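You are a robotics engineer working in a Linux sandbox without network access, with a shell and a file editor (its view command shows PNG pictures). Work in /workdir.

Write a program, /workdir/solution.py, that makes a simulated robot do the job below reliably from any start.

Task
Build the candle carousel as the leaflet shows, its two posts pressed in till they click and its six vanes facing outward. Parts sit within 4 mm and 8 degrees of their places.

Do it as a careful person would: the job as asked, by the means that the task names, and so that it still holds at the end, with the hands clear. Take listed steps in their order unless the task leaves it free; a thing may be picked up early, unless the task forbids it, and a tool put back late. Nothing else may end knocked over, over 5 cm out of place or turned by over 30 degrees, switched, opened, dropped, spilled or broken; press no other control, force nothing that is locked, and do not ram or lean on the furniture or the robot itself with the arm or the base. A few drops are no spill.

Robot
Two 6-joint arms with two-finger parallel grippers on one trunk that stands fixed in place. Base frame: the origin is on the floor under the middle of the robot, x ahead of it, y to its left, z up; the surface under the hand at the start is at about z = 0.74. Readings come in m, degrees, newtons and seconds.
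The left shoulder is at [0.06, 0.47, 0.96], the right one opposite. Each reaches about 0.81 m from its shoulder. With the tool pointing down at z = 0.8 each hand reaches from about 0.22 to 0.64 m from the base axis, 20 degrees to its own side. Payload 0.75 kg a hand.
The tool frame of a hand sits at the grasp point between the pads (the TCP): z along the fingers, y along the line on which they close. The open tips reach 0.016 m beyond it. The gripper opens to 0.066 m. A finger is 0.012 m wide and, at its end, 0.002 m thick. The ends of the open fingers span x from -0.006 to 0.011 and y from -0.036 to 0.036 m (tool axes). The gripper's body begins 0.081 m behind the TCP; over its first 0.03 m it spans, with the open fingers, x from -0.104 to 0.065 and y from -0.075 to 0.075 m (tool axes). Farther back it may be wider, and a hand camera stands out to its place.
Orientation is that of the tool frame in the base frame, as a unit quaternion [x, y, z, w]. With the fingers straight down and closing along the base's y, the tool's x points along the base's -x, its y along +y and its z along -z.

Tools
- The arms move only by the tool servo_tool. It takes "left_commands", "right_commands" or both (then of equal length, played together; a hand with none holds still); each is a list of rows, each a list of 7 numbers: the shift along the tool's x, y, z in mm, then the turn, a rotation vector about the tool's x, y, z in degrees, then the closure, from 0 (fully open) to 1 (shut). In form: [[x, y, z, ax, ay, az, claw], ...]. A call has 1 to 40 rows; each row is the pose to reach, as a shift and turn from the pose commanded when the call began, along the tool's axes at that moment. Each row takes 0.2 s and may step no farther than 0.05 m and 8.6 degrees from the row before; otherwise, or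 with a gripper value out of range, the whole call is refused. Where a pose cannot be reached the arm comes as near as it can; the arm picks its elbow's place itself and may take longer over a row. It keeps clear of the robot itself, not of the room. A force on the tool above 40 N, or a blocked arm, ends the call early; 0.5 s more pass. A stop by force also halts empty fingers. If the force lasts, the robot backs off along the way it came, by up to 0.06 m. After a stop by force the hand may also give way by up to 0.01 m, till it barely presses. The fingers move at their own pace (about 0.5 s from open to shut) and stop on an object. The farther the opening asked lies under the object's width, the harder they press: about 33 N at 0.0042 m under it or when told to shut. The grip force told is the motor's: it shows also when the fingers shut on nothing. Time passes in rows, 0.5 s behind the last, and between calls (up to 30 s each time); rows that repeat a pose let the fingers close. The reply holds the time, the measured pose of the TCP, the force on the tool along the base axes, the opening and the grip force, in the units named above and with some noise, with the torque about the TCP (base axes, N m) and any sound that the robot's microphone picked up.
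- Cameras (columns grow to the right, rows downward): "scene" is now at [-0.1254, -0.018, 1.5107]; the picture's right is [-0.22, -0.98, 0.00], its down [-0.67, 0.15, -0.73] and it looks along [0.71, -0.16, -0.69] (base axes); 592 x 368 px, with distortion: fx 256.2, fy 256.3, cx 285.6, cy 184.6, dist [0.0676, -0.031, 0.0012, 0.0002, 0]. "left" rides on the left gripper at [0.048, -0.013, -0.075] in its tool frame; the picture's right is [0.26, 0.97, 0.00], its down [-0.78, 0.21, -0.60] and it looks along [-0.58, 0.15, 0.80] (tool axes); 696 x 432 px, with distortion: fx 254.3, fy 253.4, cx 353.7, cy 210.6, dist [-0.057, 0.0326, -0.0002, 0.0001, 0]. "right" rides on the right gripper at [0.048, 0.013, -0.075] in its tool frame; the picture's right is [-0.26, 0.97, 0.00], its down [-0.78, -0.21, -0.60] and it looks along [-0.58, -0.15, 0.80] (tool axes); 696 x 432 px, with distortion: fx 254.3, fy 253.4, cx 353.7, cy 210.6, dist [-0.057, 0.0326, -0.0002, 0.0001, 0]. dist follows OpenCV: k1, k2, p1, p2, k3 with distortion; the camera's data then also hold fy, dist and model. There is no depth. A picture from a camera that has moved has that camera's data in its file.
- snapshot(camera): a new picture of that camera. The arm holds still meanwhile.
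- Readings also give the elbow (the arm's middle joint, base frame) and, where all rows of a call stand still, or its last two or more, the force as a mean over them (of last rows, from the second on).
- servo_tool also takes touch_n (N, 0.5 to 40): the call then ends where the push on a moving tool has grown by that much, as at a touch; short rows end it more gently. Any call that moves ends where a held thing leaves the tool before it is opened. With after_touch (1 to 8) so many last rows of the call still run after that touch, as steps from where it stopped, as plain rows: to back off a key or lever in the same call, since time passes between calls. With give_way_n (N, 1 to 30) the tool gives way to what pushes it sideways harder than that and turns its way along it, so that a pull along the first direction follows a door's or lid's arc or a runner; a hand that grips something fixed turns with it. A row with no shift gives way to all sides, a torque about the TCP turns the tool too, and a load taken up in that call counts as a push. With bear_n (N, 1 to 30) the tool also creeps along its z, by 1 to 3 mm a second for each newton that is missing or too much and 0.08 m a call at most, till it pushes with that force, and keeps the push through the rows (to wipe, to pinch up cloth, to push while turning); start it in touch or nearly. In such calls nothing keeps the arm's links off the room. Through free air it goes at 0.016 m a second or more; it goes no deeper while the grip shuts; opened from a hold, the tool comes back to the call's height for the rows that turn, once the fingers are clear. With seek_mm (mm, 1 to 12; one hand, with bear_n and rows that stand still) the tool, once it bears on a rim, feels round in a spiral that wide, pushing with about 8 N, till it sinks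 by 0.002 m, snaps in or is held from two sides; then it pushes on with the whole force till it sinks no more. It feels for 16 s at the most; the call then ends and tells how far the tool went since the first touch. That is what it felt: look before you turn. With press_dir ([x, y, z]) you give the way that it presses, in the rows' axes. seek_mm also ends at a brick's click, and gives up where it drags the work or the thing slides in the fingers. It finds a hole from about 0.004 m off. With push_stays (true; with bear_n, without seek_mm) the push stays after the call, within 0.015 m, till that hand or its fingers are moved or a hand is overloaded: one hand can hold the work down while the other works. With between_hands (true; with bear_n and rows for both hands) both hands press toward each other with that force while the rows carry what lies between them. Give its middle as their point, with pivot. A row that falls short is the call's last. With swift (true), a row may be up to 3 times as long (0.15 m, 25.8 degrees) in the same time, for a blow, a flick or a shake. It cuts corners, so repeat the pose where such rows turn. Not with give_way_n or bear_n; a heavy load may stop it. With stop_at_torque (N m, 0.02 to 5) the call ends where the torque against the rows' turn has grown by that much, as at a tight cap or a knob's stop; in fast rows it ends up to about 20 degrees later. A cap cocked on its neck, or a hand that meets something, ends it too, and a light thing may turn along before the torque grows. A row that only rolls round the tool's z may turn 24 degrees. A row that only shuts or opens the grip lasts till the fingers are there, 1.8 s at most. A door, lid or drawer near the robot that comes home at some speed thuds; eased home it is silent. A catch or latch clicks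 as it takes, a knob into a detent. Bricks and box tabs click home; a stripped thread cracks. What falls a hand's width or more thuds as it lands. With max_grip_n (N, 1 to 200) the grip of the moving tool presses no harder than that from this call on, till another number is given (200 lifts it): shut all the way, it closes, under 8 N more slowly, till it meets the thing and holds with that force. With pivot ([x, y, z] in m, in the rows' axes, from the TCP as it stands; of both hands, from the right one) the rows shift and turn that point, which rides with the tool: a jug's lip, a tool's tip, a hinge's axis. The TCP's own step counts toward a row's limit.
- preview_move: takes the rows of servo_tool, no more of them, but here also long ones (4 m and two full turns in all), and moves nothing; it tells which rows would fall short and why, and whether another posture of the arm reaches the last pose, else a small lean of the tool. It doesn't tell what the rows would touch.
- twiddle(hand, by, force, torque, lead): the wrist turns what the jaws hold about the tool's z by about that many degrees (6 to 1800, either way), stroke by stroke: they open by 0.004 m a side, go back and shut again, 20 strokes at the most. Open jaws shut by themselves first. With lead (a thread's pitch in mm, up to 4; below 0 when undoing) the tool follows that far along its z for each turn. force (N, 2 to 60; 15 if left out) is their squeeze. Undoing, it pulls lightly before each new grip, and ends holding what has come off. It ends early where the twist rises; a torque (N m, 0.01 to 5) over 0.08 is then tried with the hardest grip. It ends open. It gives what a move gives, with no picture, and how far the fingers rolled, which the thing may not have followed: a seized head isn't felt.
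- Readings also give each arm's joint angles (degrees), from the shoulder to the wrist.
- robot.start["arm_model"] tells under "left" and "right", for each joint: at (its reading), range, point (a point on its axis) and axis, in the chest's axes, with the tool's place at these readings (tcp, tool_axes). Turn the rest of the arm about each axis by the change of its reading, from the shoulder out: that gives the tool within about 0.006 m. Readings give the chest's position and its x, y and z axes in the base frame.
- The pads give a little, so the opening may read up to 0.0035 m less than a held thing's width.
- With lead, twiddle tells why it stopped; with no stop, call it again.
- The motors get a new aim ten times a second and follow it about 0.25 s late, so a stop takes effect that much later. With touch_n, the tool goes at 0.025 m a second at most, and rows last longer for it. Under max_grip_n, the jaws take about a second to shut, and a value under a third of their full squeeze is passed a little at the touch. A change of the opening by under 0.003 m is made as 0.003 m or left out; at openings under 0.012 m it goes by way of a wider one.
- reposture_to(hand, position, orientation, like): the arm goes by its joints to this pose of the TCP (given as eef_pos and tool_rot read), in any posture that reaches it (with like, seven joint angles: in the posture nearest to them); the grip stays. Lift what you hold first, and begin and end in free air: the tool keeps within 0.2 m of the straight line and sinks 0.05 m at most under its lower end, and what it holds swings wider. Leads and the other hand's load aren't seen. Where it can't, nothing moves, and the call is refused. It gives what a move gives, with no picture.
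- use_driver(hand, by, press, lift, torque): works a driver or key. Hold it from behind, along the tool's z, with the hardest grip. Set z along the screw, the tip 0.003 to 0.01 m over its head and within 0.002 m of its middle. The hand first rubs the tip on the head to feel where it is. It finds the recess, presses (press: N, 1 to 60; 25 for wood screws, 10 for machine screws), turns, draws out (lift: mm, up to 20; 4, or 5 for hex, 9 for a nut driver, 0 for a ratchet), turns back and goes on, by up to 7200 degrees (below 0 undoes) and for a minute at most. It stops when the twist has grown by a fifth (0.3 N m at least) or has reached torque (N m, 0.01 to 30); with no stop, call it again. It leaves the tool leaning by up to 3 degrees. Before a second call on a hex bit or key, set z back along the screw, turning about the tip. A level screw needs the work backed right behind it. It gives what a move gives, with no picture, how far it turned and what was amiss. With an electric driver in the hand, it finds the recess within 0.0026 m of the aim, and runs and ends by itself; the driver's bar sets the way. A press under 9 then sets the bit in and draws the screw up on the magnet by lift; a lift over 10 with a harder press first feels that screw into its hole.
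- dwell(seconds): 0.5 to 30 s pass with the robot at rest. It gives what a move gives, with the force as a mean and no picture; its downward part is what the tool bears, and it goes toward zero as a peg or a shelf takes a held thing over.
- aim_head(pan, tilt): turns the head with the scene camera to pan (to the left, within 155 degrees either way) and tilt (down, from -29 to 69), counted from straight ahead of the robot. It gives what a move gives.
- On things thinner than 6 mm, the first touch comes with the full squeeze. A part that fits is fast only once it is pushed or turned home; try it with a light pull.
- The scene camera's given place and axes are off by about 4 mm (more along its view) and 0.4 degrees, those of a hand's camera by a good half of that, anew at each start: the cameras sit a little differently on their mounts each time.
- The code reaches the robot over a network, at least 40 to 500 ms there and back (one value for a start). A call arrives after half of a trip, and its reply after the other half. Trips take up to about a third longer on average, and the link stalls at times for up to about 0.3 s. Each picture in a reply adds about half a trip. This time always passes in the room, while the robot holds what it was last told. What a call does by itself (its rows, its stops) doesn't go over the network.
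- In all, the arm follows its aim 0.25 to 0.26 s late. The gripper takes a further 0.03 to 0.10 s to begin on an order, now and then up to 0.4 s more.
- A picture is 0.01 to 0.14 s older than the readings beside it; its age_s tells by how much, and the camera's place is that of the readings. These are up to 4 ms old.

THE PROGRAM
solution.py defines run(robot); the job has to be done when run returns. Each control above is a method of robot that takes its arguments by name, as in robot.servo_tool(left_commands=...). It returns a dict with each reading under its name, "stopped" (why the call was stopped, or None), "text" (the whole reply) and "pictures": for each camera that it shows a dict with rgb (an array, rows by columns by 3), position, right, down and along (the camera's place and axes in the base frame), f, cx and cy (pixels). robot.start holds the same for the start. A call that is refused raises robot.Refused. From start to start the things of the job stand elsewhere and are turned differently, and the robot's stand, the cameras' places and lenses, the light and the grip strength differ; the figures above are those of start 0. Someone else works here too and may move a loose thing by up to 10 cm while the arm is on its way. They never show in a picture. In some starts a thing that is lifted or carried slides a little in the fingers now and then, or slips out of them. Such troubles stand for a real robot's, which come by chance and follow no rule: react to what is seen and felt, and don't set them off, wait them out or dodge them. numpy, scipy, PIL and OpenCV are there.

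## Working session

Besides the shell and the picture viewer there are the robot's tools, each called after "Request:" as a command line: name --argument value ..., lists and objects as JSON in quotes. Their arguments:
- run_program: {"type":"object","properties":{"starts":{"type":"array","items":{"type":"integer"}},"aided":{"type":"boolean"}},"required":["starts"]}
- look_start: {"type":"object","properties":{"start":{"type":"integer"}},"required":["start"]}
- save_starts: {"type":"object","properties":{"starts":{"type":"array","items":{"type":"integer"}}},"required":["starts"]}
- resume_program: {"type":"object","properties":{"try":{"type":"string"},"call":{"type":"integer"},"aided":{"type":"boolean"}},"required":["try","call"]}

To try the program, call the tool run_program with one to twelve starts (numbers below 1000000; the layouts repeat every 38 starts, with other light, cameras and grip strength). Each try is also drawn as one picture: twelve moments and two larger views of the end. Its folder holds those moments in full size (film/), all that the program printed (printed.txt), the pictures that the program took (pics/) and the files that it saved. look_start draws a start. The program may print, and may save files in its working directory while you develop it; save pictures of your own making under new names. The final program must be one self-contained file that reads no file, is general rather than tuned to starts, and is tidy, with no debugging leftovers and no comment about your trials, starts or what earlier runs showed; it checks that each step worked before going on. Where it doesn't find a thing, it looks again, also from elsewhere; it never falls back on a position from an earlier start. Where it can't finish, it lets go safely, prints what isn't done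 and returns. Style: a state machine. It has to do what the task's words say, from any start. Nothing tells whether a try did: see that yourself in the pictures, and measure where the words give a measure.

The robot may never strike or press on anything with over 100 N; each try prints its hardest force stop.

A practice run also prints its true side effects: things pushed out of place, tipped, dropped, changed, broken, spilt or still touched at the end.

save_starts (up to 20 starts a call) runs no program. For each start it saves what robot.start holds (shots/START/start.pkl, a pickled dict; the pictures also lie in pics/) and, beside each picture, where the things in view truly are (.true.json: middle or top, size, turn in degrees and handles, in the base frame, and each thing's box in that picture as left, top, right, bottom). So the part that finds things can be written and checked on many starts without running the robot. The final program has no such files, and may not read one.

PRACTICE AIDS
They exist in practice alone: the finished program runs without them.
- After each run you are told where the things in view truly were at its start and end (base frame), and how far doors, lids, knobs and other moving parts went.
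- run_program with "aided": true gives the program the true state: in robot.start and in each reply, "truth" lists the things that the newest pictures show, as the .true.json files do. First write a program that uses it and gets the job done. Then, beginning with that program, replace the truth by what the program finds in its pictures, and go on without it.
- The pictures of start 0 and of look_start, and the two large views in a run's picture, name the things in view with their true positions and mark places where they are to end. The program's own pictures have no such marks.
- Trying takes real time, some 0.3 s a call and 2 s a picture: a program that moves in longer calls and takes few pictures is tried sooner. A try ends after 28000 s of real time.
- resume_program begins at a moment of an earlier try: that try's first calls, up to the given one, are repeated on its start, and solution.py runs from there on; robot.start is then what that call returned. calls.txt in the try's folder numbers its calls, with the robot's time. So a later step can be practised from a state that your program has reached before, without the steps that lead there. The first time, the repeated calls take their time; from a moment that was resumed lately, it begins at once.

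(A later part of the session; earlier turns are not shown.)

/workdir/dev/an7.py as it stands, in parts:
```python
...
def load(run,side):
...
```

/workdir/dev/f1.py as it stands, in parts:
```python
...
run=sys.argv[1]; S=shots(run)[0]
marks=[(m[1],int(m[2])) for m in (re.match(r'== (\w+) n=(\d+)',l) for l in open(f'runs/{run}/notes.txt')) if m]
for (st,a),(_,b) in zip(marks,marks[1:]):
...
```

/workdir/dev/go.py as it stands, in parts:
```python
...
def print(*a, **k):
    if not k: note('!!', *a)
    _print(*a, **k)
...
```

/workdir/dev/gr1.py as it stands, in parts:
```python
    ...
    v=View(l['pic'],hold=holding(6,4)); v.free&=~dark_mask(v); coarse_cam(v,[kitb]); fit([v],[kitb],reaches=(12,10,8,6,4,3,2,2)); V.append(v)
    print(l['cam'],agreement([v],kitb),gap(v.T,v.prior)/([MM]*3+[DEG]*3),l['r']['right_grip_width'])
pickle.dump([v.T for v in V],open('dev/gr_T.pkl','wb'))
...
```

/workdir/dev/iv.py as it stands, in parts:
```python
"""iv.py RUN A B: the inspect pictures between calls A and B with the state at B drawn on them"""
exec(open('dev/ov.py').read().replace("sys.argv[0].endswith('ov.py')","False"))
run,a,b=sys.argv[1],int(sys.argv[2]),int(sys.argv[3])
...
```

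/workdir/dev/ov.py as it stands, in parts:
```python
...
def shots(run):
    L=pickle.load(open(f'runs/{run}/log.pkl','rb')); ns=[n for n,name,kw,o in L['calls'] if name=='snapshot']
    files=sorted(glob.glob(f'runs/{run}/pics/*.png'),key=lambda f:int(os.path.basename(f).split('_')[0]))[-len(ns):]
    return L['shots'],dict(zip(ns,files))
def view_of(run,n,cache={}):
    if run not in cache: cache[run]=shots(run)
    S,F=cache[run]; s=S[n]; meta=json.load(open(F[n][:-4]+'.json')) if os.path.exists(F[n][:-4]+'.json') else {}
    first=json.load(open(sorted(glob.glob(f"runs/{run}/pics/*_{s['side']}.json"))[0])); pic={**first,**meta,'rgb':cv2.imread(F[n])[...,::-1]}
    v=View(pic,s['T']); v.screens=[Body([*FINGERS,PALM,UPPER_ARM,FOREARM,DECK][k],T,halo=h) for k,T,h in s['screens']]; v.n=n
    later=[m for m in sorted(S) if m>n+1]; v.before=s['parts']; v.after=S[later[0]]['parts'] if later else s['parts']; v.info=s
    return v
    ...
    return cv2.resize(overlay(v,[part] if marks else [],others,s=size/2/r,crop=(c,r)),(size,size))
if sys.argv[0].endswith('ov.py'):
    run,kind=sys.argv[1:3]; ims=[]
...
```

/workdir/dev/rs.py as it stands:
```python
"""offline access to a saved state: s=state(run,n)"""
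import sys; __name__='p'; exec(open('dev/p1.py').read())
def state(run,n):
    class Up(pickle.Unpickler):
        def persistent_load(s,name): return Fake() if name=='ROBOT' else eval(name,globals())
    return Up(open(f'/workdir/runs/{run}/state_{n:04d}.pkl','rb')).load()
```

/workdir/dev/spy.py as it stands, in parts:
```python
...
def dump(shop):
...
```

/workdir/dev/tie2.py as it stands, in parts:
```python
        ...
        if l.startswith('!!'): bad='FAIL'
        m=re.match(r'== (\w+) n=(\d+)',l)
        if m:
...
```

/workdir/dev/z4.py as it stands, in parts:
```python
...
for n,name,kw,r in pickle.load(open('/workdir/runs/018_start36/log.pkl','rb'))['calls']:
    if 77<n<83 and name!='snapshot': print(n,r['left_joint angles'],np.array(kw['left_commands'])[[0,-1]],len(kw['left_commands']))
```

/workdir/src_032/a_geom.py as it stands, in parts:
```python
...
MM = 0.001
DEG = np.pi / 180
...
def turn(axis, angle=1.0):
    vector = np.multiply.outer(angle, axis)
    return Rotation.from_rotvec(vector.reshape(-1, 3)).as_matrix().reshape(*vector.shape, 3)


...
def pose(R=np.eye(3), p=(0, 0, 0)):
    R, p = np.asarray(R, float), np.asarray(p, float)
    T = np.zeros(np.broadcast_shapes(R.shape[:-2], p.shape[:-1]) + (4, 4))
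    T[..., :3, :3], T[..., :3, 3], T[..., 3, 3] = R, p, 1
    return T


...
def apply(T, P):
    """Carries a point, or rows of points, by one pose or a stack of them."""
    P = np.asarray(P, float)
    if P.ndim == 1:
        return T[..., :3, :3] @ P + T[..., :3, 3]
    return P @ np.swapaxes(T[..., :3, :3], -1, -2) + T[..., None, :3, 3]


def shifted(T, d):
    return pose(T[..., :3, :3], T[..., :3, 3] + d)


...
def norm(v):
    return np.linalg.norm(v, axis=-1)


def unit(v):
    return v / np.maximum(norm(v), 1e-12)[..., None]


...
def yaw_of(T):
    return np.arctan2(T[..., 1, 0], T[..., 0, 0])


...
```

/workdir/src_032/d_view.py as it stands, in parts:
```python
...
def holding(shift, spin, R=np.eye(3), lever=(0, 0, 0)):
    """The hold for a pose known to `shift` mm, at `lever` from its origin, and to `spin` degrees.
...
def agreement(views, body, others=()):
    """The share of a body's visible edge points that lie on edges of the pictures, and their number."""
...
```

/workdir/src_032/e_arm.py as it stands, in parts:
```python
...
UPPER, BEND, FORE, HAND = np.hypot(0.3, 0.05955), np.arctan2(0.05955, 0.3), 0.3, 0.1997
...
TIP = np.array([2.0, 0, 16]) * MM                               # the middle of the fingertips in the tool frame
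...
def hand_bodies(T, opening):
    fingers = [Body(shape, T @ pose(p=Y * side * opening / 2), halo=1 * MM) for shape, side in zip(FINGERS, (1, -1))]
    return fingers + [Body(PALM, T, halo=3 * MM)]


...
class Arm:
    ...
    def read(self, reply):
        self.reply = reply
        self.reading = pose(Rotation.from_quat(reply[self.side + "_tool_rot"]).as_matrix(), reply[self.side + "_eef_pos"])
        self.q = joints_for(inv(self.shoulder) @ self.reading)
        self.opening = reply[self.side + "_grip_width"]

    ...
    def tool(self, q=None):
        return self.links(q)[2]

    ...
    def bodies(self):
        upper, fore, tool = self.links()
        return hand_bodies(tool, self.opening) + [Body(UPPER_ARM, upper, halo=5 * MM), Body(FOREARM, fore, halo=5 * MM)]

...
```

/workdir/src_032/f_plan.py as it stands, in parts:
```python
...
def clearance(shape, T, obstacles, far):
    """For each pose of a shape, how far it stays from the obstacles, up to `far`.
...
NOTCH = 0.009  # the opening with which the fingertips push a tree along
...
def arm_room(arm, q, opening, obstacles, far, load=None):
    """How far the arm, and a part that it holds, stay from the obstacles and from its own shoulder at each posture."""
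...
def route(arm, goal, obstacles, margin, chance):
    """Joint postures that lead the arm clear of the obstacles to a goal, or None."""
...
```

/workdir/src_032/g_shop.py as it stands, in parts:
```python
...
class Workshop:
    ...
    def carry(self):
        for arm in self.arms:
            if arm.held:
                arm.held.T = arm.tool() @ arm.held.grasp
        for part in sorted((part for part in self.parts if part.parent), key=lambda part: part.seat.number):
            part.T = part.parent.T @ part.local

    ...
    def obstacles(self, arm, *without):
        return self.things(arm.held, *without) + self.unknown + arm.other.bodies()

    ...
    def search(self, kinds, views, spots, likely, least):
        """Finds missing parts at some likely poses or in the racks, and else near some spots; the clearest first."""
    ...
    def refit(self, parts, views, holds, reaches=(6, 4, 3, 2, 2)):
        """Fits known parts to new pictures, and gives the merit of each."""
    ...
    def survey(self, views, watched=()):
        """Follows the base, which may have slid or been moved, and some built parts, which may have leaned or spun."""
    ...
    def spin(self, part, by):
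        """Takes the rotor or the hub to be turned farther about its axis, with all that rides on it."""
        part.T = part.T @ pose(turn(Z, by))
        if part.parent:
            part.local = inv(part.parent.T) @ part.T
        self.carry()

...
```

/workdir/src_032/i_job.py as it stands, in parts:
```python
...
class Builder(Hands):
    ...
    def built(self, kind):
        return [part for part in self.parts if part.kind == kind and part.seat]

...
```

View /workdir/pics/m.png

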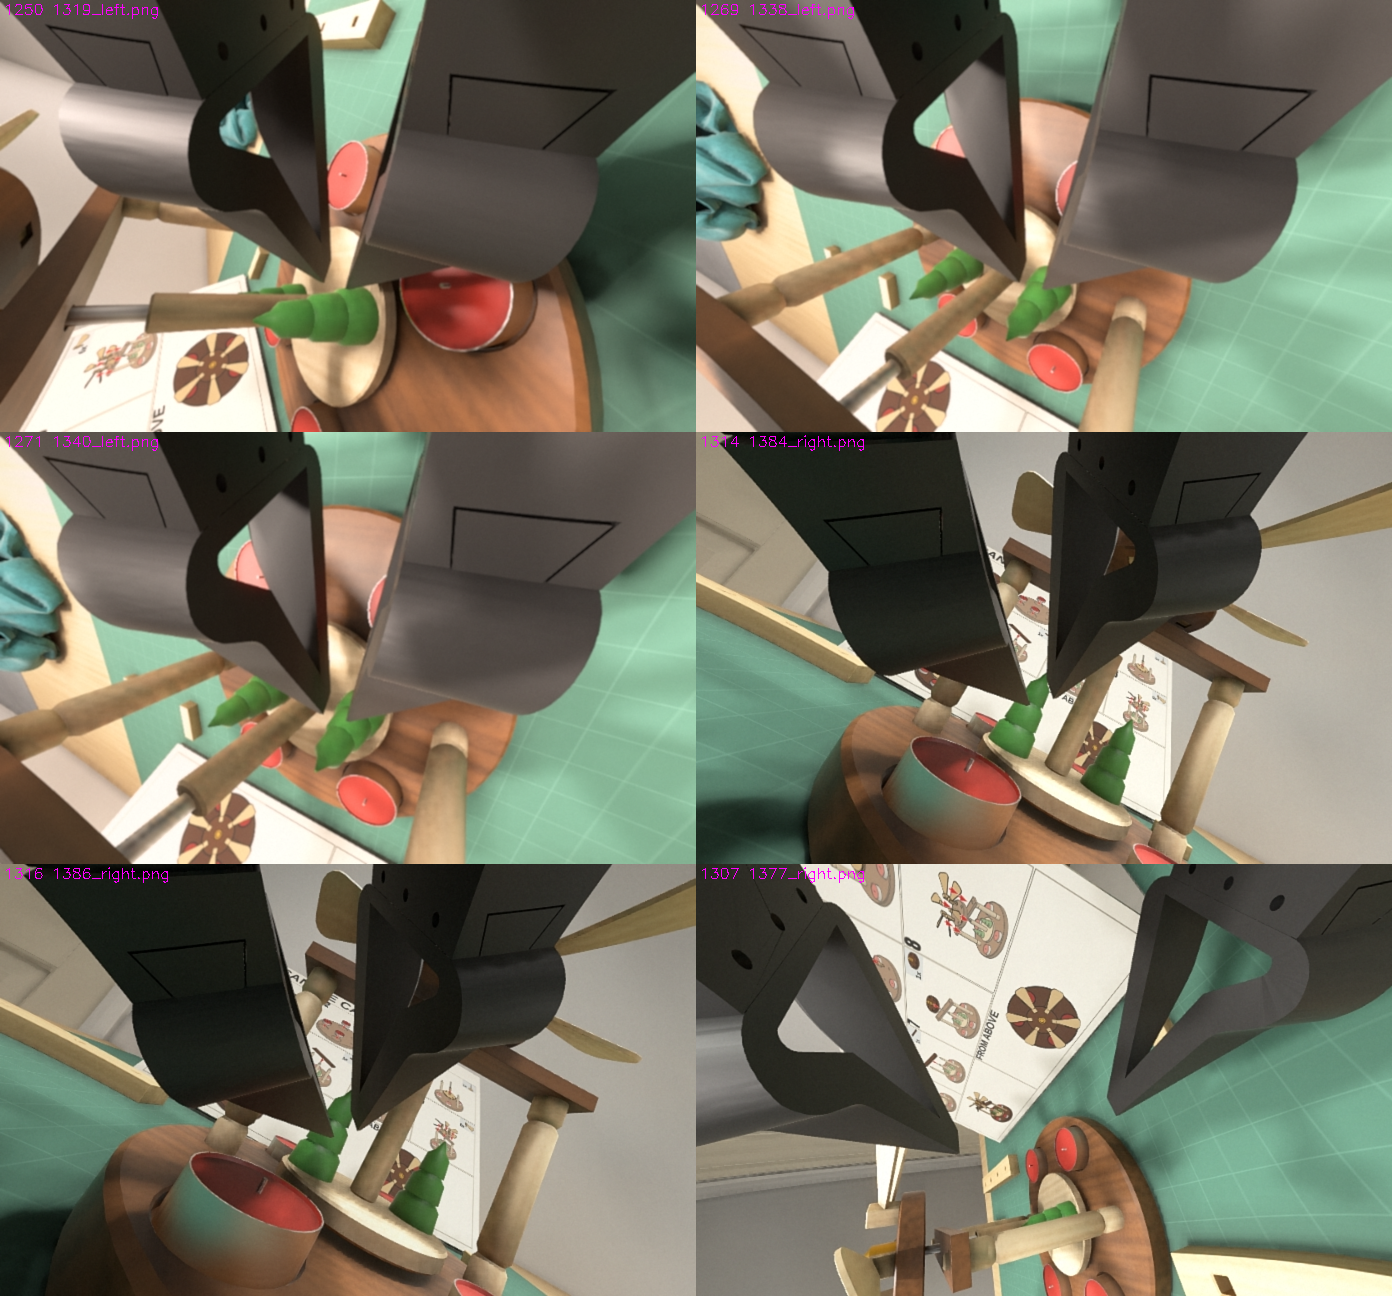

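```bash
cd /workdir; for r in 131 145 39 48 59 54; do echo "== $r"; awk '/== inspect/{p=1} p' runs/032_start$r/notes.txt | grep -B1 -E "seated tree|a tree did|^inspected" | grep -v -E "^--|seated vane" | sed -E 's/ +/ /g; s/base \(.*//; s/inspected.*rotor[^n]*np.float64/ROTOR/' | awk '/rests/{split($0,a,"]"); printf "%s] m%s | ", substr(a[1],8,18), substr(a[2],1,9)} /ROTOR/{print substr($0,1,14)} /did not/{print "LOST"}'; done; grep -n "def hides" -A22 src/b_shape.py; grep -n "def distance" -A14 src/b_shape.py; sed -n 68,95p src/c_models.py
```

```text
== 131
[-0.01 -0.08 0.17 ] m 0.80 187 | [ 0.31 0.03 0.28 0] m 0.78 129 | ROTOR(-48.6)),
[-0.04 0.27 0.2 0.] m 0.78 133 | [ 1.7 0.46 0.36 0.] m 0.80 120 | ROTOR(-84.3)),
[-0.16 -0.03 0.18 ] m 0.76 141 | [ 2.51 0.53 -1.32 ] m 0.66 103 | ROTOR(-84.6)),
[-0.11 0.19 0.28 0] m 0.72 141 | [ 1.2 0.01 0.01 -0] m 0.77 114 | ROTOR(-84.5)),
[ 4.5 -0.11 0.8 0.] m 0.72 137 | [-0.46 0.52 -0.61 ] m 0.65 133 | ROTOR(-93.7)),
== 145
[-3.48 -2.34 -0.65] m 0.40 77  | [-0.12 -0.34 1.43 ] m 0.37 38  | ROTOR(106.0)),
[ 0.22 1.79 0.5 1.] m 0.70 80  | [-0.73 -0.72 0.07 ] m 0.69 125 | ROTOR(89.4)), 
[ 0.18 -0.36 -1.77] m 0.56 23  | [ 0.42 3.31 0.53 -] m 0.32 81  | LOST
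[-0.42 -0.51 -0.24] m 0.46 32  | [-0.33 0.05 -1.45 ] m 0.33 98  | LOST
[-4.04 -0.23 0.67 ] m 0.65 61  | [ 0.3 -0.45 -1.42 ] m 0.58 34  | ROTOR(96.7)), 
== 39
[-0.58 -0.02 0.48 ] m 0.73 122 | [ 0.53 -0.03 0.22 ] m 0.75 128 | ROTOR(-92.1)),
[-0.44 -0.72 0.66 ] m 0.42 40  | [-5.54 -0.68 -1.38] m 0.36 46  | ROTOR(-80.0)),
[-0.87 0.23 -1.11 ] m 0.38 31  | [-4.21 -0.61 0.27 ] m 0.30 66  | LOST
[ 0.57 0.3 0.27 0.] m 0.64 76  | [-0.58 1.88 -0.28 ] m 0.77 94  | ROTOR(-91.4)),
== 48
[ 0.64 0. -0.27 0.] m 0.76 180 | [0.44 0.03 0.18 0.] m 0.78 181 | ROTOR(119.0)),
[ 0.1 0.1 0.21 0.1] m 0.78 155 | [ 0.4 0.03 -0.1 -0] m 0.82 148 | ROTOR(93.4)), 
[ 0.56 -0.07 -0.07] m 0.78 181 | [ 0.62 -0.1 -0.28 ] m 0.84 181 | ROTOR(92.0)), 
[-0.12 -1.04 1.53 ] m 0.36 115 | [-0.26 0.07 -0.63 ] m 0.58 22  | ROTOR(106.3)),
[ 0.29 0.11 0.25 0] m 0.79 160 | [ 0.37 0. -0.07 -0] m 0.83 148 | ROTOR(91.8)), 
== 59
[-0.42 0.62 0.49 -] m 0.32 124 | LOST
[ 0.31 -0.29 0.32 ] m 0.62 41  | [-0.78 1.35 -0.38 ] m 0.63 69  | ROTOR(83.4)), 
[-0.47 0.57 0.34 0] m 0.80 43  | [-0.42 0.36 0.18 -] m 0.69 64  | ROTOR(83.8)), 
== 54
[-0.54 0.17 0.17 -] m 0.77 115 | [-0.33 -0. -0.06 -] m 0.80 119 | ROTOR(-90.6)),
[-0.93 0.17 0.18 0] m 0.80 97  | [-0.35 0.3 -0.39 0] m 0.77 111 | ROTOR(-87.9)),
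131:    def hides(self, P, eye, grow=-0.3 * MM):
132-        """Which points this shape hides from the eye (both in its own frame)."""
133-        hidden = np.zeros(len(P), bool)
134-        ray = P - eye
135-        length2 = np.maximum(np.sum(ray * ray, 1), 1e-12)
136-
137-        def passing(middle, radius):
138-            t = np.clip(ray @ (middle - eye) / length2, 0, 1)
139-            return np.flatnonzero(~hidden & (norm(eye - middle + ray * t[:, None]) < radius + max(grow, 0)))
140-
141-        for planes, _, low, high in self.solids if len(passing(self.middle, self.radius)) else ():
142-            near = passing((low + high) / 2, norm(high - low) / 2)
143-            if len(near):
144-                at_point = P[near] @ planes[:, :3].T + planes[:, 3] - grow
145-                at_eye = planes[:, :3] @ eye + planes[:, 3] - grow
146-                t = at_point / np.where(at_point == at_eye, 1e-12, at_point - at_eye)
147-                enter = np.where(at_point > 0, np.where(at_eye > 0, 2, t), 0).max(1)
148-                leave = np.where((at_point <= 0) & (at_eye > 0), t, 1).min(1)
149-                hidden[near] = enter < leave
150-        return hidden
151-
152-
101:    def distance(self, P, far):
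102-        """How far points lie outside (below nil: inside), up to `far`."""
103-        least = np.full(len(P), far)
104-        close = np.flatnonzero(np.all((P > self.low - far) & (P < self.high + far), 1))
105-        P = P[close]
106-        for _, planes, low, high in self.solids if len(P) else ():
107-            near = np.all((P > low - far) & (P < high + far), 1)
108-            least[close[near]] = np.minimum(least[close[near]], (P[near] @ planes[:, :3].T + planes[:, 3]).max(1))
109-        return least
110-
111-    def outline(self, eye):
112-        """Edge points that face an eye: places, tangents, weights and outward normals (nil on creases)."""
113-        P, tangent, n1, n2 = (self.edges[:, i:i + 3] for i in (0, 3, 6, 9))
114-        sight = unit(eye - P)
115-        f1, f2 = np.sum(n1 * sight, 1), np.sum(n2 * sight, 1)


def rotor_shape():
    s = turned_shape(4, (2.9, 0), (2.9, 18.4), (42.9, 18.4), (42.9, DISC_TOP), (7, DISC_TOP), (7, 99.6), (2.9, 99.6),
                     (2.9, 159.2))
    for at in TREE_HOLES:
        s.ring(2.9, DISC_TOP, at)
    return s


def post_shape():
    grooves = [(r, z + dz) for z in (26.7, 102.3) for r, dz in ((8, -2.5), (6.3, 0), (8, 2.5))]
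    return turned_shape(3, (3.9, 0), (3.9, 11.8), (8, 11.8), *grooves, (8, 117.2), (3.9, 117.2), (3.9, 128.5))


def tree_shape():
    return turned_shape(2, (2.85, 0), (2.85, 6.7), (11.8, 6.7), (11, 17.5), (8.9, 19.8), (9.4, 19.8), (8.4, 30.3),
                        (6.5, 32.5), (7, 32.5), (6, 43), (3.2, 46), (0.3, 52.3), sharp=46)


def bridge_shape():
    s = Shape(4)
    s.box(-12.05, 12.05, -85, 85, 0, 8.8)
    for radius, at in ((3.4, (0, 0)), (4.1, POST_HOLES[0]), (4.1, POST_HOLES[1])):
        s.ring(radius, 8.8, at)
    return s
```

```bash
cd /workdir; cat > /tmp/t.py <<'E'
exec(open('dev/ov.py').read().replace("sys.argv[0].endswith('ov.py')","False"))
for run,n0,n in (('032_start131',1263,1271),('032_start131',1309,1316),('032_start131',1242,1250),('032_start48',1424,1431),('032_start48',1470,1477)):
    s=state(run,n0); L=pickle.load(open(f'runs/{run}/log.pkl','rb')); S=L['shots']; side=S[n]['side']; C={m:o for m,_,_,o in L['calls']}
    T0=S[n]['tool']; d=np.array(C[n+1][side+'_eef_pos'])-C[n-1][side+'_eef_pos']; d=s.deck.T[:3,:3]@d
    tree=min(s.built('tree'),key=lambda t:norm(t.T[:3,3]-apply(T0,TIP)))
    print(run,n,'moved',d/MM,'tip',apply(T0,TIP)/MM,'tree',tree.T[:3,3]/MM)
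    steps=np.outer(np.arange(0,0.03,0.002),unit(d))
    print((clearance(tree.shape,shifted(tree.T,-steps),hand_bodies(T0,NOTCH)[:2],20*MM)/MM).round(1))
E
OMP_NUM_THREADS=1 python /tmp/t.py 2>&1 | tail -20; grep -n "def finger_shape" -A16 src/c_models.py
```

```text
032_start131 1271 moved [22.4   2.32 -0.51] tip [-10.06   9.07  58.13] tree [11.   11.72 23.56]
[10.2  8.4  6.6  4.9  3.4  1.9  0.6 -0.3 -1.  -1.4 -1.6 -2.  -2.3 -2.7 -3.2]
032_start131 1316 moved [18.4   0.51  0.8 ] tip [-8.86 11.86 56.97] tree [10.76 11.5  23.17]
[ 9.6  7.8  6.1  4.2  2.3  0.5 -1.  -1.4 -1.6 -2.  -2.  -2.2 -2.7 -3.  -3.1]
032_start131 1250 moved [24.49  9.62  0.49] tip [-23.71  -4.02  45.73] tree [-6.56  4.33 23.57]
[ 5.3  4.1  2.2  0.5 -0.6 -1.2 -1.5 -2.  -2.6 -2.9 -3.  -2.8 -4.  -4.8 -4.7]
032_start48 1431 moved [22.39 -0.82 -1.5 ] tip [-15.12  31.84  57.28] tree [ 5.16 32.11 22.79]
[10.8  9.1  7.4  5.6  3.8  2.3  1.1 -0.4 -1.2 -1.4 -1.6 -1.9 -2.  -2.1 -2.8]
032_start48 1477 moved [18.9   0.41  3.2 ] tip [-19.65  29.46  41.93] tree [-2.28 31.2  22.25]
[ 5.3  3.9  2.   0.4 -0.4 -1.3 -1.4 -1.7 -2.1 -2.7 -2.5 -3.1 -3.  -4.4 -4.7]
133:def finger_shape():
134-    """The finger on the tool's +y side, shut."""
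135-    cuts = [corners(-3.5, 7.5, 0.2, 2, 16), corners(-10.5, 10.5, 1.4, 9.5, 0), corners(-25.5, 16.5, 4, 26, -35),
136-            corners(-29, 25, 4.5, 29, -42) + corners(-32, 26, 5, 30, -52) + corners(-28, 21, 5.5, 30, -58),
137-            corners(-25, 19, 6, 30, -80)]
138-    s = Shape(0)
139-    for s.step, piece in ((2.5, cuts[0] + cuts[1]), (5, cuts[1] + cuts[2]), (10, cuts[2] + cuts[3]),
140-                          (14, corners(-25, 19, 5.5, 30, -58) + cuts[4])):
141-        s.solid(piece)
142-    return s
143-
144-
145-def mirrored(shape):
146-    s = Shape(0)
147-    for hull, step in shape.hulls:
148-        s.step = step / MM
149-        s.solid(hull.points * [1, -1, 1] / MM)
```

```bash
cd /workdir; cat > /tmp/t.py <<'E'
exec(open('dev/ov.py').read().replace("sys.argv[0].endswith('ov.py')","False"))
for run,n0,n in (('032_start131',1263,1271),('032_start131',1309,1316),('032_start131',1242,1250),('032_start48',1424,1431),('032_start48',1470,1477),('032_start48',1403,1410),('032_start145',1270,1278),('032_start39',1278,1286)):
  S=shots(run)[0]; ns=[m for m in sorted(S) if n0<m<=n][-2:]
  for m in ns:
    out=[]; v=view_of(run,m)
    for d in (-14,-7,0,7,14):
        s=state(run,n0); r=s.built('rotor')[0]; y0=yaw_of(r.T)
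        for t in s.built('tree'): t.local=t.seat.T
        s.spin(r,d*DEG); s.survey([v],[r]); a=yaw_of(r.T); s.survey([v],[r])
        out.append('%.1f/%.1f(%.2f)'%(a/DEG,yaw_of(r.T)/DEG,np.mean([agreement([v],t,s.parts)[0] for t in s.built('tree')])))
    print(run[-4:],m,'%.1f'%(y0/DEG),*out)
E
OMP_NUM_THREADS=1 python /tmp/t.py 2>&1 | tail -20
```

```text
t131 1269 -84.3 -84.6/-84.6(0.86) -84.6/-84.6(0.86) -84.6/-84.6(0.86) -84.6/-84.6(0.86) -84.6/-84.6(0.86)
t131 1271 -84.3 -84.5/-84.5(0.83) -84.5/-84.5(0.83) -84.5/-84.5(0.83) -84.5/-84.5(0.83) -84.5/-84.5(0.83)
t131 1314 -84.5 -86.5/-86.4(0.90) -87.6/-103.5(0.43) -86.5/-88.7(0.65) -87.9/-87.6(0.73) -73.9/-87.6(0.73)
t131 1316 -84.5 -122.4/-124.4(0.24) -123.4/-123.0(0.25) -122.4/-124.5(0.23) -123.5/-123.2(0.24) -122.4/-124.4(0.23)
t131 1248 -48.6 -48.1/-48.1(0.94) -48.1/-48.1(0.94) -48.1/-48.1(0.94) -48.1/-48.1(0.94) -48.1/-48.1(0.94)
t131 1250 -48.6 -48.2/-48.3(0.93) -48.2/-48.3(0.93) -48.3/-48.3(0.93) -48.2/-48.3(0.93) -48.3/-48.3(0.93)
rt48 1429 93.4 93.5/93.5(0.85) 93.5/93.5(0.85) 93.5/93.5(0.85) 93.5/93.5(0.86) 93.5/93.5(0.85)
rt48 1431 93.4 93.7/93.6(0.86) 93.7/93.6(0.86) 93.7/93.6(0.86) 93.7/93.6(0.86) 93.7/93.6(0.86)
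rt48 1475 106.3 92.1/92.1(0.87) 92.1/92.1(0.86) 92.1/92.1(0.86) 92.1/92.1(0.86) 92.1/92.1(0.86)
rt48 1477 106.3 92.0/92.0(0.86) 92.0/92.0(0.86) 92.0/92.0(0.86) 92.0/92.0(0.86) 92.0/92.0(0.86)
rt48 1408 119.0 118.6/118.6(0.90) 118.6/118.6(0.90) 118.6/118.6(0.90) 118.6/118.6(0.90) 118.6/118.6(0.90)
rt48 1410 119.0 118.6/118.6(0.92) 118.6/118.6(0.92) 118.6/118.6(0.92) 118.6/118.6(0.92) 118.6/118.6(0.92)
t145 1276 106.0 91.8/91.8(0.84) 91.9/91.8(0.83) 91.8/91.8(0.84) 91.9/91.8(0.83) 91.8/91.8(0.83)
t145 1278 106.0 91.8/91.8(0.80) 91.8/91.8(0.79) 91.8/91.8(0.80) 91.8/91.8(0.80) 91.8/91.8(0.79)
rt39 1284 -80.0 -91.4/-91.5(0.85) -91.5/-91.5(0.85) -91.5/-91.5(0.85) -91.5/-91.5(0.85) -91.5/-91.5(0.85)
rt39 1286 -80.0 -91.4/-91.4(0.85) -91.4/-91.4(0.85) -91.4/-91.4(0.85) -91.4/-91.4(0.85) -91.4/-91.4(0.85)
```

```bash
cd /workdir; cat > /tmp/t.py <<'E'
exec(open('dev/ov.py').read().replace("sys.argv[0].endswith('ov.py')","False"))
import time,re
for run,truth in (('131',-84.6),('145',91.8),('39',-91.4),('48',92),('59',84)):
  run='032_start'+run; S=shots(run)[0]
  cps=[(m[1],int(m[2])) for m in (re.match(r'== (\w+) n=(\d+)',l) for l in open(f'runs/{run}/notes.txt')) if m]
  for (st,a),(_,b) in zip(cps,cps[1:]):
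    if st!='inspect': continue
    views=[view_of(run,m) for m in sorted(S) if a<m<=b]
    s=state(run,a); r=s.built('rotor')[0]; y0=yaw_of(r.T); trees=s.built('tree')
    for t in trees: t.local=t.seat.T
    t0=time.time(); s.survey(views,[r]); y1=yaw_of(r.T); L=r.local.copy(); out=[]
    for d in (-18,-12,-6,0,6,12,18):
        r.local=L@pose(turn(Z,d*DEG)); s.carry(); s.refit([r],views,[holding(0.3,(0.3,0.3,6))],(6,4,3,2,2))
        ag=[agreement(views,t,s.parts) for t in trees]
        out.append('%.1f(%.2f)'%(yaw_of(r.T)/DEG,sum(m*c for m,c in ag)/sum(c for m,c in ag)))
    az=[int(np.degrees(np.arctan2(*(v.T[:3,3]-r.T[:3,3])[1::-1]))) for v in views[::2]]
    print(run[9:],a,'prior %.1f got %.1f'%(y0/DEG,y1/DEG),*out,az,'%.0fs'%(time.time()-t0))
E
OMP_NUM_THREADS=1 python /tmp/t.py 2>&1 | tail -30
```

```text
131 1230 prior -91.8 got -48.6 -66.6(0.32) -58.7(0.28) -48.7(0.90) -48.7(0.90) -48.7(0.89) -48.6(0.89) -31.4(0.21) [-176, -88] 3s
131 1252 prior -83.6 got -84.3 -96.2(0.41) -85.0(0.87) -84.5(0.88) -84.4(0.89) -84.3(0.89) -84.2(0.89) -71.3(0.41) [-175, -87] 3s
131 1273 prior -92.6 got -84.5 -97.2(0.40) -85.4(0.87) -85.2(0.86) -85.1(0.86) -85.0(0.86) -84.8(0.87) -70.6(0.40) [-175, -87] 3s
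131 1297 prior -84.4 got -84.5 -97.9(0.36) -85.9(0.86) -85.1(0.86) -85.0(0.87) -84.9(0.87) -84.7(0.86) -73.2(0.41) [-176, -87] 3s
131 1318 prior -92.6 got -93.7 -110.5(0.30) -99.6(0.42) -93.1(0.61) -86.1(0.86) -85.4(0.87) -85.4(0.86) -85.2(0.86) [-176, -87] 3s
145 1258 prior 93.1 got 106.0 91.7(0.84) 91.8(0.83) 92.0(0.82) 105.6(0.29) 110.7(0.34) 116.4(0.23) 125.2(0.28) [87, -86] 3s
145 1280 prior 90.8 got 89.4 74.0(0.37) 78.4(0.40) 89.0(0.76) 89.4(0.77) 89.8(0.78) 98.5(0.42) 104.8(0.34) [63, -86] 3s
145 1316 prior 90.2 got 76.7 60.0(0.38) 65.3(0.30) 70.3(0.28) 80.3(0.31) 83.6(0.32) 90.2(0.78) 90.4(0.78) [86, -87] 3s
145 1340 prior 90.1 got 73.1 58.4(0.35) 60.4(0.31) 67.1(0.28) 73.3(0.31) 80.6(0.37) 90.4(0.81) 90.4(0.83) [86, -86] 3s
145 1363 prior 86.9 got 96.7 79.9(0.38) 90.3(0.80) 90.4(0.82) 90.5(0.80) 97.0(0.45) 106.7(0.32) 110.9(0.27) [86, -86] 3s
39 1229 prior -92.8 got -92.1 -103.9(0.34) -91.9(0.84) -91.7(0.83) -91.6(0.84) -91.5(0.84) -91.3(0.83) -80.9(0.49) [-176, -86] 3s
39 1267 prior -91.2 got -80.0 -91.8(0.78) -91.6(0.77) -91.5(0.80) -81.5(0.23) -78.8(0.27) -70.2(0.28) -63.9(0.28) [87, -87] 3s
39 1288 prior -93.0 got -79.8 -92.0(0.79) -91.9(0.81) -91.6(0.84) -80.1(0.30) -76.4(0.26) -71.3(0.32) -62.7(0.29) [87, -87] 3s
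39 1313 prior -93.3 got -91.4 -107.0(0.25) -100.3(0.31) -91.5(0.77) -91.4(0.76) -91.3(0.76) -78.3(0.33) -75.6(0.29) [87, -74] 3s
48 1391 prior 93.6 got 119.0 110.2(0.34) 118.8(0.91) 118.9(0.90) 118.9(0.91) 119.0(0.90) 119.0(0.90) 137.6(0.27) [164, 176] 3s
48 1412 prior 89.6 got 93.4 77.6(0.45) 92.6(0.90) 93.4(0.91) 93.4(0.91) 93.5(0.91) 93.5(0.91) 110.8(0.34) [163, -106] 3s
48 1433 prior 89.4 got 92.1 91.8(0.90) 91.9(0.90) 92.0(0.90) 92.1(0.90) 92.2(0.90) 92.3(0.90) 92.4(0.90) [163, 176] 3s
48 1458 prior 91.6 got 106.3 91.7(0.81) 91.8(0.82) 92.2(0.83) 106.2(0.40) 111.9(0.36) 114.6(0.42) 122.1(0.26) [82, -87] 3s
48 1479 prior 89.3 got 91.8 75.4(0.39) 88.1(0.63) 91.7(0.90) 91.8(0.91) 91.8(0.91) 91.9(0.90) 109.2(0.38) [163, -107] 3s
59 1292 prior 87.0 got 70.1 56.5(0.32) 60.3(0.25) 64.1(0.34) 70.0(0.35) 74.4(0.32) 84.0(0.72) 84.1(0.74) [82, -86] 3s
59 1316 prior 85.4 got 83.4 68.2(0.25) 73.4(0.34) 83.2(0.73) 83.4(0.74) 89.6(0.46) 94.8(0.31) 101.8(0.24) [86, -85] 3s
59 1342 prior 84.0 got 83.9 67.5(0.27) 72.5(0.31) 83.8(0.82) 83.9(0.83) 83.9(0.82) 94.6(0.36) 103.1(0.30) [86, -86] 3s
```

```bash
cd /workdir; for f in runs/02[6-9]*/notes.txt runs/03[01]*/notes.txt; do grep -E "^(inspected|revolve rotor.*push)" $f | sed -E 's/ +/ /g; s/inspected.*rotor[^n]*np.float64\(([-0-9.]*).*/R \1/; s/revolve rotor ([-0-9.]*) 1 ([a-z]*) push ([0-9.]*) \[([^]]*)\] \[([^]]*)\].*/PUSH \1 \2 c\3 [\4] [\5]/' | tr '\n' ' ' | grep PUSH | sed "s|^|$(basename $(dirname $f)) |"; done | cut -c1-330
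```

```text
030_start40 R -67.4 PUSH -21.663 left c1.511 [ -3.09 -14.61 24.05] [ 0.78 0.45 -0.44] R -77.9 PUSH -11.095 left c1.530 [ -1.29 -14.42 24.28] [ 0.9 0.24 -0.37] R -79.0 PUSH -10.045 left c1.505 [ -1.45 -14.41 24.1 ] [ 0.9 0.24 -0.37] R -78.8 R -79.4 R -80.1 R -79.8 PUSH -9.006 left c1.546 [ -0.43 -14.58 25.16] [ 0.9 0.24 -0.37] R 
031_start67 R -108.9 PUSH 22.239 left c2.377 [-12.61 -39.63 57.12] [ 0.93 0. -0.37] R -103.6 PUSH 16.945 left c2.624 [-10.08 -41.37 45.01] [ 0.93 0. -0.37] R -87.5 R -87.9 
031_start78 R 58.4 PUSH 29.960 right c2.512 [-32.39 -20.8 44.5 ] [ 0.85 0.15 -0.5 ] R 95.5 PUSH -7.302 left c2.577 [-19.36 26.54 57.37] [ 0.85 -0.15 -0.5 ] R 94.9 R 94.2 PUSH -6.039 right c2.550 [-19.09 26.88 57.2 ] [ 0.89 0.16 -0.44] R 93.3 
031_start81 R 40.3 PUSH 35.000 right c2.710 [-29.36 -12.6 45.45] [ 0.87 0. -0.5 ] R 69.4 PUSH 22.292 left c2.744 [-19.46 -29.25 56.93] [ 0.93 0. -0.37] R 75.3 R 75.0 PUSH 16.705 left c2.783 [-17.85 -30.15 56.73] [ 0.94 0.17 -0.31] R 87.6 R 88.0 
031_start95 R -104.3 PUSH 13.098 right c4.219 [-25.63 -23.33 46.93] [ 0.89 0.16 -0.44] R -88.7 
```

```bash
cd /workdir; python dev/nv.py 032_start72 930 1040 -v | tail -42 | cut -c1-260; cat > /tmp/t.py <<'E'
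exec(open('dev/ov.py').read().replace("sys.argv[0].endswith('ov.py')","False"))
L=pickle.load(open('runs/032_start72/log.pkl','rb'))
for n,name,kw,o in L['calls']:
    if 1016<n<1024 and name!='snapshot': print(n,{k:len(v) if isinstance(v,list) else v for k,v in kw.items()},o['left_eef_pos'],o['right_eef_pos'],o['left_joint angles'],o['right_joint angles'],o['left_elbow'],o['right_elbow'], o['stopped'])
s=state('032_start72',1019)
l,r=s.arms
qs=np.linspace(l.q,l.rest,12)
print((arm_room(l,qs,l.opening,r.bodies(),0.1)/MM).round())
print(l.tool().round(3)); print(r.tool().round(3))
E
OMP_NUM_THREADS=1 python /tmp/t.py 2>&1 | tail -30 | cut -c1-330; sed -n 150,170p src/c_models.py
```

```text
 peck 0 3.5 [0.1 -0.5 4.8]
 peck 0 -3.5 [1.6 -0.4 0.1] [-0.1 0.1 -0.1 -0.1 -0.1 0] 0.8 [0.2 0.3 1.2] [-1.7 -1.2 164.4]
 above [0.1 0.2 11.1] [0 0 -0.1 -0.1 0 0] 0.8 [0.4 0 1.3] [-1.4 -1.3 164.9]
 peck 0 3.5 [-0.8 -2.3 3.3]
 peck 0 3.5 [-0.9 -1.5 4.4]
 peck 0 -3.5 [0.9 -0.6 -3.7] [-0.2 0.1 0.4 -0.1 -0.1 0.2] 0.8 [0.3 0 1.4] [-1.3 -0.7 166.4]
 push [0.6 -0.8 0.5] [-0.5 0.4 -1.9] [0.2 0 -0.4 -0.1 0 -0.2] 0.8 [0.3 0.1 1.3] [-2.2 -1.3 167]
 rests [-0.8 1 0.7 1 -0.7 1.7] 0.8 223 [-21.3 -24.7 142.5] [-3.3 -2.7 57.1] base (0.0, 0) [0.3 0 -0.2 0 0 1.4]
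 seated vane [-0.2 -0.4 1.4 -0.1 0.6 -0.2]
#1019 fetch:
fetch vane right 5.4 [20.1 -381.8 -5.8] [0 -2 29.4] [0 0.6 -0.8] [0.4 -0.3 -0.8]
 [1020] servo_tool: left hand out of reach, approached as far as the arm can: row 4 (row 4: the arm would meet the other arm; short by 0 m and 0 degrees)
!! fetch: the left arm was stopped: out of reach
#1020 mend:
 [1021] servo_tool: left hand out of reach, approached as far as the arm can: row 1 (row 1: the arm would meet the other arm; short by 0 m and 1 degrees)
!! mend: the left arm was stopped: out of reach
#1021 mend:
 [1022] servo_tool: left hand out of reach, approached as far as the arm can: row 1 (row 1: the arm would meet the other arm; short by 0 m and 1 degrees)
!! mend: the left arm was stopped: out of reach
#1022 mend:
 [1023] servo_tool: left hand out of reach, approached as far as the arm can: row 1 (row 1: the arm would meet the other arm; short by 0 m and 1 degrees)
!! mend: the left arm was stopped: out of reach
#1023 mend:
 [1024] servo_tool: left hand out of reach, approached as far as the arm can: row 1 (row 1: the arm would meet the other arm; short by 0 m and 1 degrees)
!! mend: the left arm was stopped: out of reach
#1024 mend:
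 [1025] servo_tool: left hand out of reach, approached as far as the arm can: row 1 (row 1: the arm would meet the other arm; short by 0 m and 1 degrees)
!! mend: the left arm was stopped: out of reach
#1025 mend:
 [1026] servo_tool: left hand out of reach, approached as far as the arm can: row 1 (row 1: the arm would meet the other arm; short by 0 m and 1 degrees)
!! mend: the left arm was stopped: out of reach
#1026 mend:
 [1027] servo_tool: left hand out of reach, approached as far as the arm can: row 1 (row 1: the arm would meet the other arm; short by 0 m and 1 degrees)
!! mend: the left arm was stopped: out of reach
#1027 mend:
 [1028] servo_tool: left hand out of reach, approached as far as the arm can: row 1 (row 1: the arm would meet the other arm; short by 0 m and 1 degrees)
!! mend: the left arm was stopped: out of reach
#1028 mend:
 [1029] servo_tool: left hand out of reach, approached as far as the arm can: row 1 (row 1: the arm would meet the other arm; short by 0 m and 1 degrees)
!! mend: the left arm was stopped: out of reach
#1029 mend:
peak MB 347
1017 {'right_commands': 6} [0.2879, -0.0758, 0.9527] [0.4234, -0.1011, 0.9563] [85.1, 40.2, 0.0, 86.4, -100.8, 66.8, 128.7] [62.6, 40.3, 0.0, 63.2, -49.8, 91.9, 112.3] [0.0809, 0.2319, 1.1511] [0.17, -0.2568, 1.1501] None
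1020 {'left_commands': 21} [0.2419, -0.0417, 1.03] [0.4234, -0.0999, 0.956] [91.4, 29.6, 0.0, 89.3, -92.1, 76.4, 121.2] [62.6, 40.5, 0.0, 62.8, -49.7, 92.0, 112.2] [0.0549, 0.2698, 1.1911] [0.1709, -0.2571, 1.1489] None
1021 {'left_commands': 2} [0.2415, -0.0411, 1.0297] [0.4234, -0.0998, 0.956] [91.4, 29.5, 0.0, 89.3, -91.9, 76.5, 121.2] [62.6, 40.6, 0.0, 62.7, -49.7, 92.0, 112.2] [0.0549, 0.2698, 1.1921] [0.1709, -0.2571, 1.1489] None
1022 {'left_commands': 2} [0.2414, -0.041, 1.0298] [0.4233, -0.0997, 0.956] [91.4, 29.5, 0.0, 89.4, -91.9, 76.5, 121.2] [62.6, 40.6, 0.0, 62.7, -49.7, 92.0, 112.2] [0.0549, 0.2698, 1.1921] [0.1709, -0.2571, 1.1489] None
1023 {'left_commands': 2} [0.2414, -0.0408, 1.0298] [0.4233, -0.0996, 0.956] [91.4, 29.5, 0.0, 89.4, -91.9, 76.5, 121.2] [62.6, 40.6, 0.0, 62.7, -49.7, 92.0, 112.2] [0.0552, 0.2711, 1.1921] [0.171, -0.2561, 1.149] None
[ 22. -29. -31. -16.  36.  85. 100. 100. 100. 100. 100. 100.]
[[-0.08  0.34  0.94 -0.19]
 [ 0.02  0.94 -0.34  0.03]
 [-1.   -0.   -0.08  0.21]
 [ 0.    0.    0.    1.  ]]
[[-0.42  0.69  0.58 -0.05]
 [ 0.44  0.72 -0.54  0.  ]
 [-0.79  0.04 -0.61  0.21]
 [ 0.    0.    0.    1.  ]]
    return s


def palm_shape():
    """The rail, the two cameras and the wrist."""
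    s = Shape(14)
    s.solid(corners(-34, 20, -77, 77, -78, -106))
    s.solid(corners(15, 64, -27, 27, -69, -93))
    s.solid(corners(-104, -62, -24, 24, -90, -132) + corners(-62, -34, -24, 24, -104, -126))
    s.step = 22
    s.solid(corners(-38, 30, -32, 32, -106, -215))
    return s


FINGERS = finger_shape().done(), mirrored(finger_shape()).done()
PALM = palm_shape().done()
UPPER_ARM = turned_shape(35, (55, 0), (50, 340)).done()
FOREARM = turned_shape(25, (45, -30), (36, 320)).done()
DECK = blocks(corners(-300, 130, -600, 600, 0, 835), corners(-300, 178, -380, 380, 0, 860))
```

```bash
cd /workdir; cat > /tmp/t.py <<'E'
exec(open('dev/ov.py').read().replace("sys.argv[0].endswith('ov.py')","False"))
def table(l,r):
    names='f1 f2 palm upper fore'.split()
    return {f'{a}-{b}':round(float(min(clearance(A.shape,A.T[None],[B],0.1)[0],clearance(B.shape,B.T[None],[A],0.1)[0]))/MM) for a,A in zip(names,l.bodies()) for b,B in zip(names,r.bodies()) if clearance(A.shape,A.T[None],[B],0.1)[0]<0.07}
for n in (1019,1020):
    s=state('032_start72',n); l,r=s.arms; print(n,l.q/DEG,r.q/DEG,table(l,r))
s=state('032_start72',1019); l,r=s.arms
p=route(l,l.rest,s.obstacles(l),0.015,s.chance); print(np.array(p)/DEG)
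way=np.vstack([l.q,p]); fine=np.vstack([np.linspace(a,b,8) for a,b in zip(way,way[1:])]); print((arm_room(l,fine,l.opening,r.bodies(),0.1)/MM).round())
E
OMP_NUM_THREADS=1 python /tmp/t.py 2>&1 | tail -30 | cut -c1-330; grep -l "would meet" runs/*/notes.txt; grep -h "out of reach" runs/03[012]*/notes.txt | grep servo_tool | grep -v "row 1 (row 1: the arm would meet" | cut -c1-220 | head -20
```

```text
1019 [ -85.     40.14   86.47  101.01   66.75 -128.72] [ 62.56  40.51  62.89 -49.78  91.99 112.2 ] {'f1-f2': 48, 'f1-palm': 22, 'f1-fore': 64, 'f2-f2': 53, 'f2-palm': 35, 'palm-palm': 51, 'palm-fore': 31}
1020 [ -91.35   29.59   89.32   92.12   76.35 -121.26] [ 62.6   40.52  62.85 -49.75  91.89 112.32] {'f1-palm': 25, 'f1-fore': 24, 'f2-palm': 55, 'f2-fore': 27, 'palm-fore': 62}
[[ -94.75   30.     82.36   90.89   73.67 -112.76]
 [ -97.71   21.31   86.48   88.71   76.44 -108.02]
 [ -90.72   -2.91   84.42   82.96   74.52 -107.41]
 [ -15.    -25.    100.      0.     85.      0.  ]]
[ 22.  30.  31.  37.  34.  27.  21.  18.  18.  17.  17.  17.  18.  21.  25.  29.  29.  32.  46.  70.  97. 100. 100. 100. 100. 100. 100. 100. 100. 100. 100. 100.]
runs/027_start10/notes.txt
runs/029_start38/notes.txt
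runs/029_start41/notes.txt
runs/029_start43/notes.txt
runs/029_start55/notes.txt
runs/029_start57/notes.txt
runs/029_start90/notes.txt
runs/032_start48/notes.txt
runs/032_start72/notes.txt
   [972] servo_tool: left hand out of reach, approached as far as the arm can: row 18 (row 18: the arm would meet the other arm; short by 0.029 m and 3.0 degrees)
   [1004] servo_tool: right hand out of reach, approached as far as the arm can: row 4 (row 4: the arm would meet the other arm; short by 0.003 m and 0.0 degrees)
   [1020] servo_tool: left hand out of reach, approached as far as the arm can: row 4 (row 4: the arm would meet the other arm; short by 0.005 m and 0.0 degrees)
```

```bash
cd /workdir; cat > /tmp/t.py <<'E'
exec(open('dev/ov.py').read().replace("sys.argv[0].endswith('ov.py')","False"))
import re
def segs(o,side):
    T=pose(Rotation.from_quat(o[side+'_tool_rot']).as_matrix(),o[side+'_eef_pos']); e=np.array(o[side+'_elbow']); w=apply(T,-Z*HAND)
    t=np.linspace(0,1,21)[:,None]
    return dict(fore=e+(w-e)*t, hand=w+(apply(T,-Z*0.08)-w)*t, fing=apply(T,-Z*0.08)+(T[:3,3]-apply(T,-Z*0.08))*t),T,e,w
rows=[]
for f in sorted(glob.glob('runs/02[79]*/log.pkl')+glob.glob('runs/03*/log.pkl')):
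    L=pickle.load(open(f,'rb'))
    for n,name,kw,o in L['calls']:
        if name!='servo_tool' : continue
        (a,Ta,ea,wa),(b,Tb,eb,wb)=segs(o,'left'),segs(o,'right')
        if norm(Ta[:3,3]-Tb[:3,3])>0.35: continue
        d={}
        for i,j in itertools.product(a,b):
            k='-'.join(sorted((i,j))); d[k]=min(d.get(k,9),norm(a[i][:,None]-b[j]).min())
        m=re.search(r'would meet ([a-z ]*); short by ([0-9.]*)',o['text'])
        rows.append((f[5:-8],n,m and m[1]+' '+m[2],d,o['left_grip_width'],o['right_grip_width']))
pickle.dump(rows,open('/tmp/rows.pkl','wb'))
K=sorted(rows[0][3]); print(K); seen=set()
for r in rows:
    if r[2] and (r[0],r[1]//15) not in seen: seen.add((r[0],r[1]//15)); print(r[0],r[1],r[2],[round(r[3][k]*1000) for k in K],r[4:])
ok=[r for r in rows if not r[2]]
for k in K:
    print(k,[ (r[0][:3]+r[0][9:],r[1],round(r[3][k]*1000)) for r in sorted(ok,key=lambda r:r[3][k])[:60:10]])
E
OMP_NUM_THREADS=1 python /tmp/t.py 2>&1 | tail -40 | cut -c1-260
```

```text
['fing-fing', 'fing-fore', 'fing-hand', 'fore-fore', 'fore-hand', 'hand-hand']
032_start48 972 the other arm 0.029 [168, 69, 77, 250, 141, 156] (0.0403, 0.0109)
032_start48 1004 the other arm 0.003 [82, 148, 84, 205, 151, 142] (0.0403, 0.0109)
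032_start72 1020 the other arm 0.005 [137, 74, 90, 237, 129, 149] (0.0388, 0.0277)
fing-fing [('02955', 788, 23), ('03147', 742, 28), ('02938', 1377, 31), ('02955', 1551, 34), ('032131', 931, 34), ('032131', 1080, 35)]
fing-fore [('03248', 973, 68), ('03261', 908, 111), ('03261', 903, 113), ('03248', 1176, 117), ('03261', 876, 120), ('03193', 290, 121)]
fing-hand [('03272', 824, 68), ('03193', 1373, 71), ('03193', 1381, 72), ('03261', 525, 72), ('03261', 601, 73), ('02984', 925, 74)]
fore-fore [('03248', 1006, 204), ('03248', 987, 209), ('03261', 913, 215), ('03261', 903, 216), ('03261', 912, 217), ('02955', 510, 219)]
fore-hand [('03261', 907, 135), ('03193', 306, 136), ('03193', 291, 140), ('03261', 912, 142), ('03272', 1016, 145), ('03261', 885, 147)]
hand-hand [('02938', 782, 124), ('03261', 969, 126), ('032131', 1175, 128), ('03261', 531, 132), ('031102', 512, 132), ('03167', 1631, 133)]
```

```bash
cd /workdir; cat > /tmp/t.py <<'E'
exec(open('dev/ov.py').read().replace("sys.argv[0].endswith('ov.py')","False"))
def table(l,r):
    names='f1 f2 palm upper fore'.split()
    return {f'{a}-{b}':round(float(min(clearance(A.shape,A.T[None],[B],0.1)[0],clearance(B.shape,B.T[None],[A],0.1)[0]))/MM) for a,A in zip(names,l.bodies()) for b,B in zip(names,r.bodies()) if clearance(A.shape,A.T[None],[B],0.1)[0]<0.045}
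for run,n in (('032_start72',1020),('032_start48',972),('032_start48',1004)):
    s=state(run,n); l,r=s.arms; print(n,table(l,r))
    for a in s.arms: a.errors=a.errors*0
    print('  nominal',table(l,r))
E
OMP_NUM_THREADS=1 python /tmp/t.py 2>&1 | tail -30 | cut -c1-330; grep -h "would meet" runs/02[79]*/notes.txt | cut -c1-200 | head -8; python dev/nv.py 032_start48 950 1030 | cut -c1-500
```

```text
1020 {'f1-palm': 25, 'f1-fore': 24, 'f2-fore': 27}
  nominal {'f1-palm': 23, 'f1-fore': 25, 'f2-fore': 27}
972 {'f1-palm': 29, 'f1-fore': 31, 'f2-fore': 15}
  nominal {'f1-palm': 21, 'f1-fore': 25, 'f2-palm': 29, 'f2-fore': 7}
1004 {'f1-f2': 29, 'f1-palm': 20, 'f2-f2': 44, 'f2-palm': 22, 'palm-fore': 26}
  nominal {'f1-f2': 36, 'f1-palm': 0, 'f2-f2': 29, 'f2-palm': 23, 'palm-fore': 16}
   [208] servo_tool: left hand out of reach, approached as far as the arm can: row 5 (row 5: the arm would meet the robot's body; short by 0.004 m and 0.0 degrees)
   [36] servo_tool: right hand out of reach, approached as far as the arm can: row 23 (row 23: the arm would meet the robot's body; short by 0.011 m and 3.0 degrees)
   [893] servo_tool: right hand out of reach, approached as far as the arm can: row 31 (row 31: the arm would meet the robot's body; short by 0.013 m and 4.0 degrees)
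   [899] servo_tool: right hand out of reach, approached as far as the arm can: row 3 (row 3: the arm would meet the robot's body; short by 0.026 m and 2.0 degrees)
   [445] servo_tool: right hand out of reach, approached as far as the arm can: row 10 (row 10: the arm would meet the robot's body; short by 0.031 m and 2.0 degrees)
   [450] servo_tool: right hand out of reach, approached as far as the arm can: row 2 (row 2: the arm would meet the robot's body; short by 0.022 m and 2.0 degrees)
   [455] servo_tool: right hand out of reach, approached as far as the arm can: row 2 (row 2: the arm would meet the robot's body; short by 0.018 m and 2.0 degrees)
   [462] servo_tool: right hand out of reach, approached as far as the arm can: row 2 (row 2: the arm would meet the robot's body; short by 0.02 m and 2.0 degrees)

#957 fetch: |fetch vane right 3.3 [-107.2 -331.1 7.1][0 -1 30.7][-0.2 -0.6 -0.8] closed 11mm h0.72 | OOR
 OOR
#972 mend: h0.83 | above [0.9 [0.2 0.3 -0.2 -0.5 0 0.1][3.7 0.6 0.2][1.6 -3.1 90.1] p[0.6 0.5 2.4]^ p[2 1.5 1.2] | above [5.2 [0 0 0 -0.1 -0.1 0][3.6 0.6 0.3][1.1 -3.4 90.6] p[0.3 -0.9 3.6]^ p[0.3 -0.6 -1.9] coax[0.1 -0.3 -5.4] | OOR
 OOR
#1004 mend: h0.80 |revolve hub 60 0.5 left hub 16.1 [-4.2 -1.1 21.5] [0.2 -0.8 -0.6] closed 19mm | turned 30 67.0 | above [16.1 [0.2 0 -0.4 0.1 0.2 0.3][3.5 1.4 -0.4][4 -0.3 123.1]
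!! build_in: the place for a vane has moved
```

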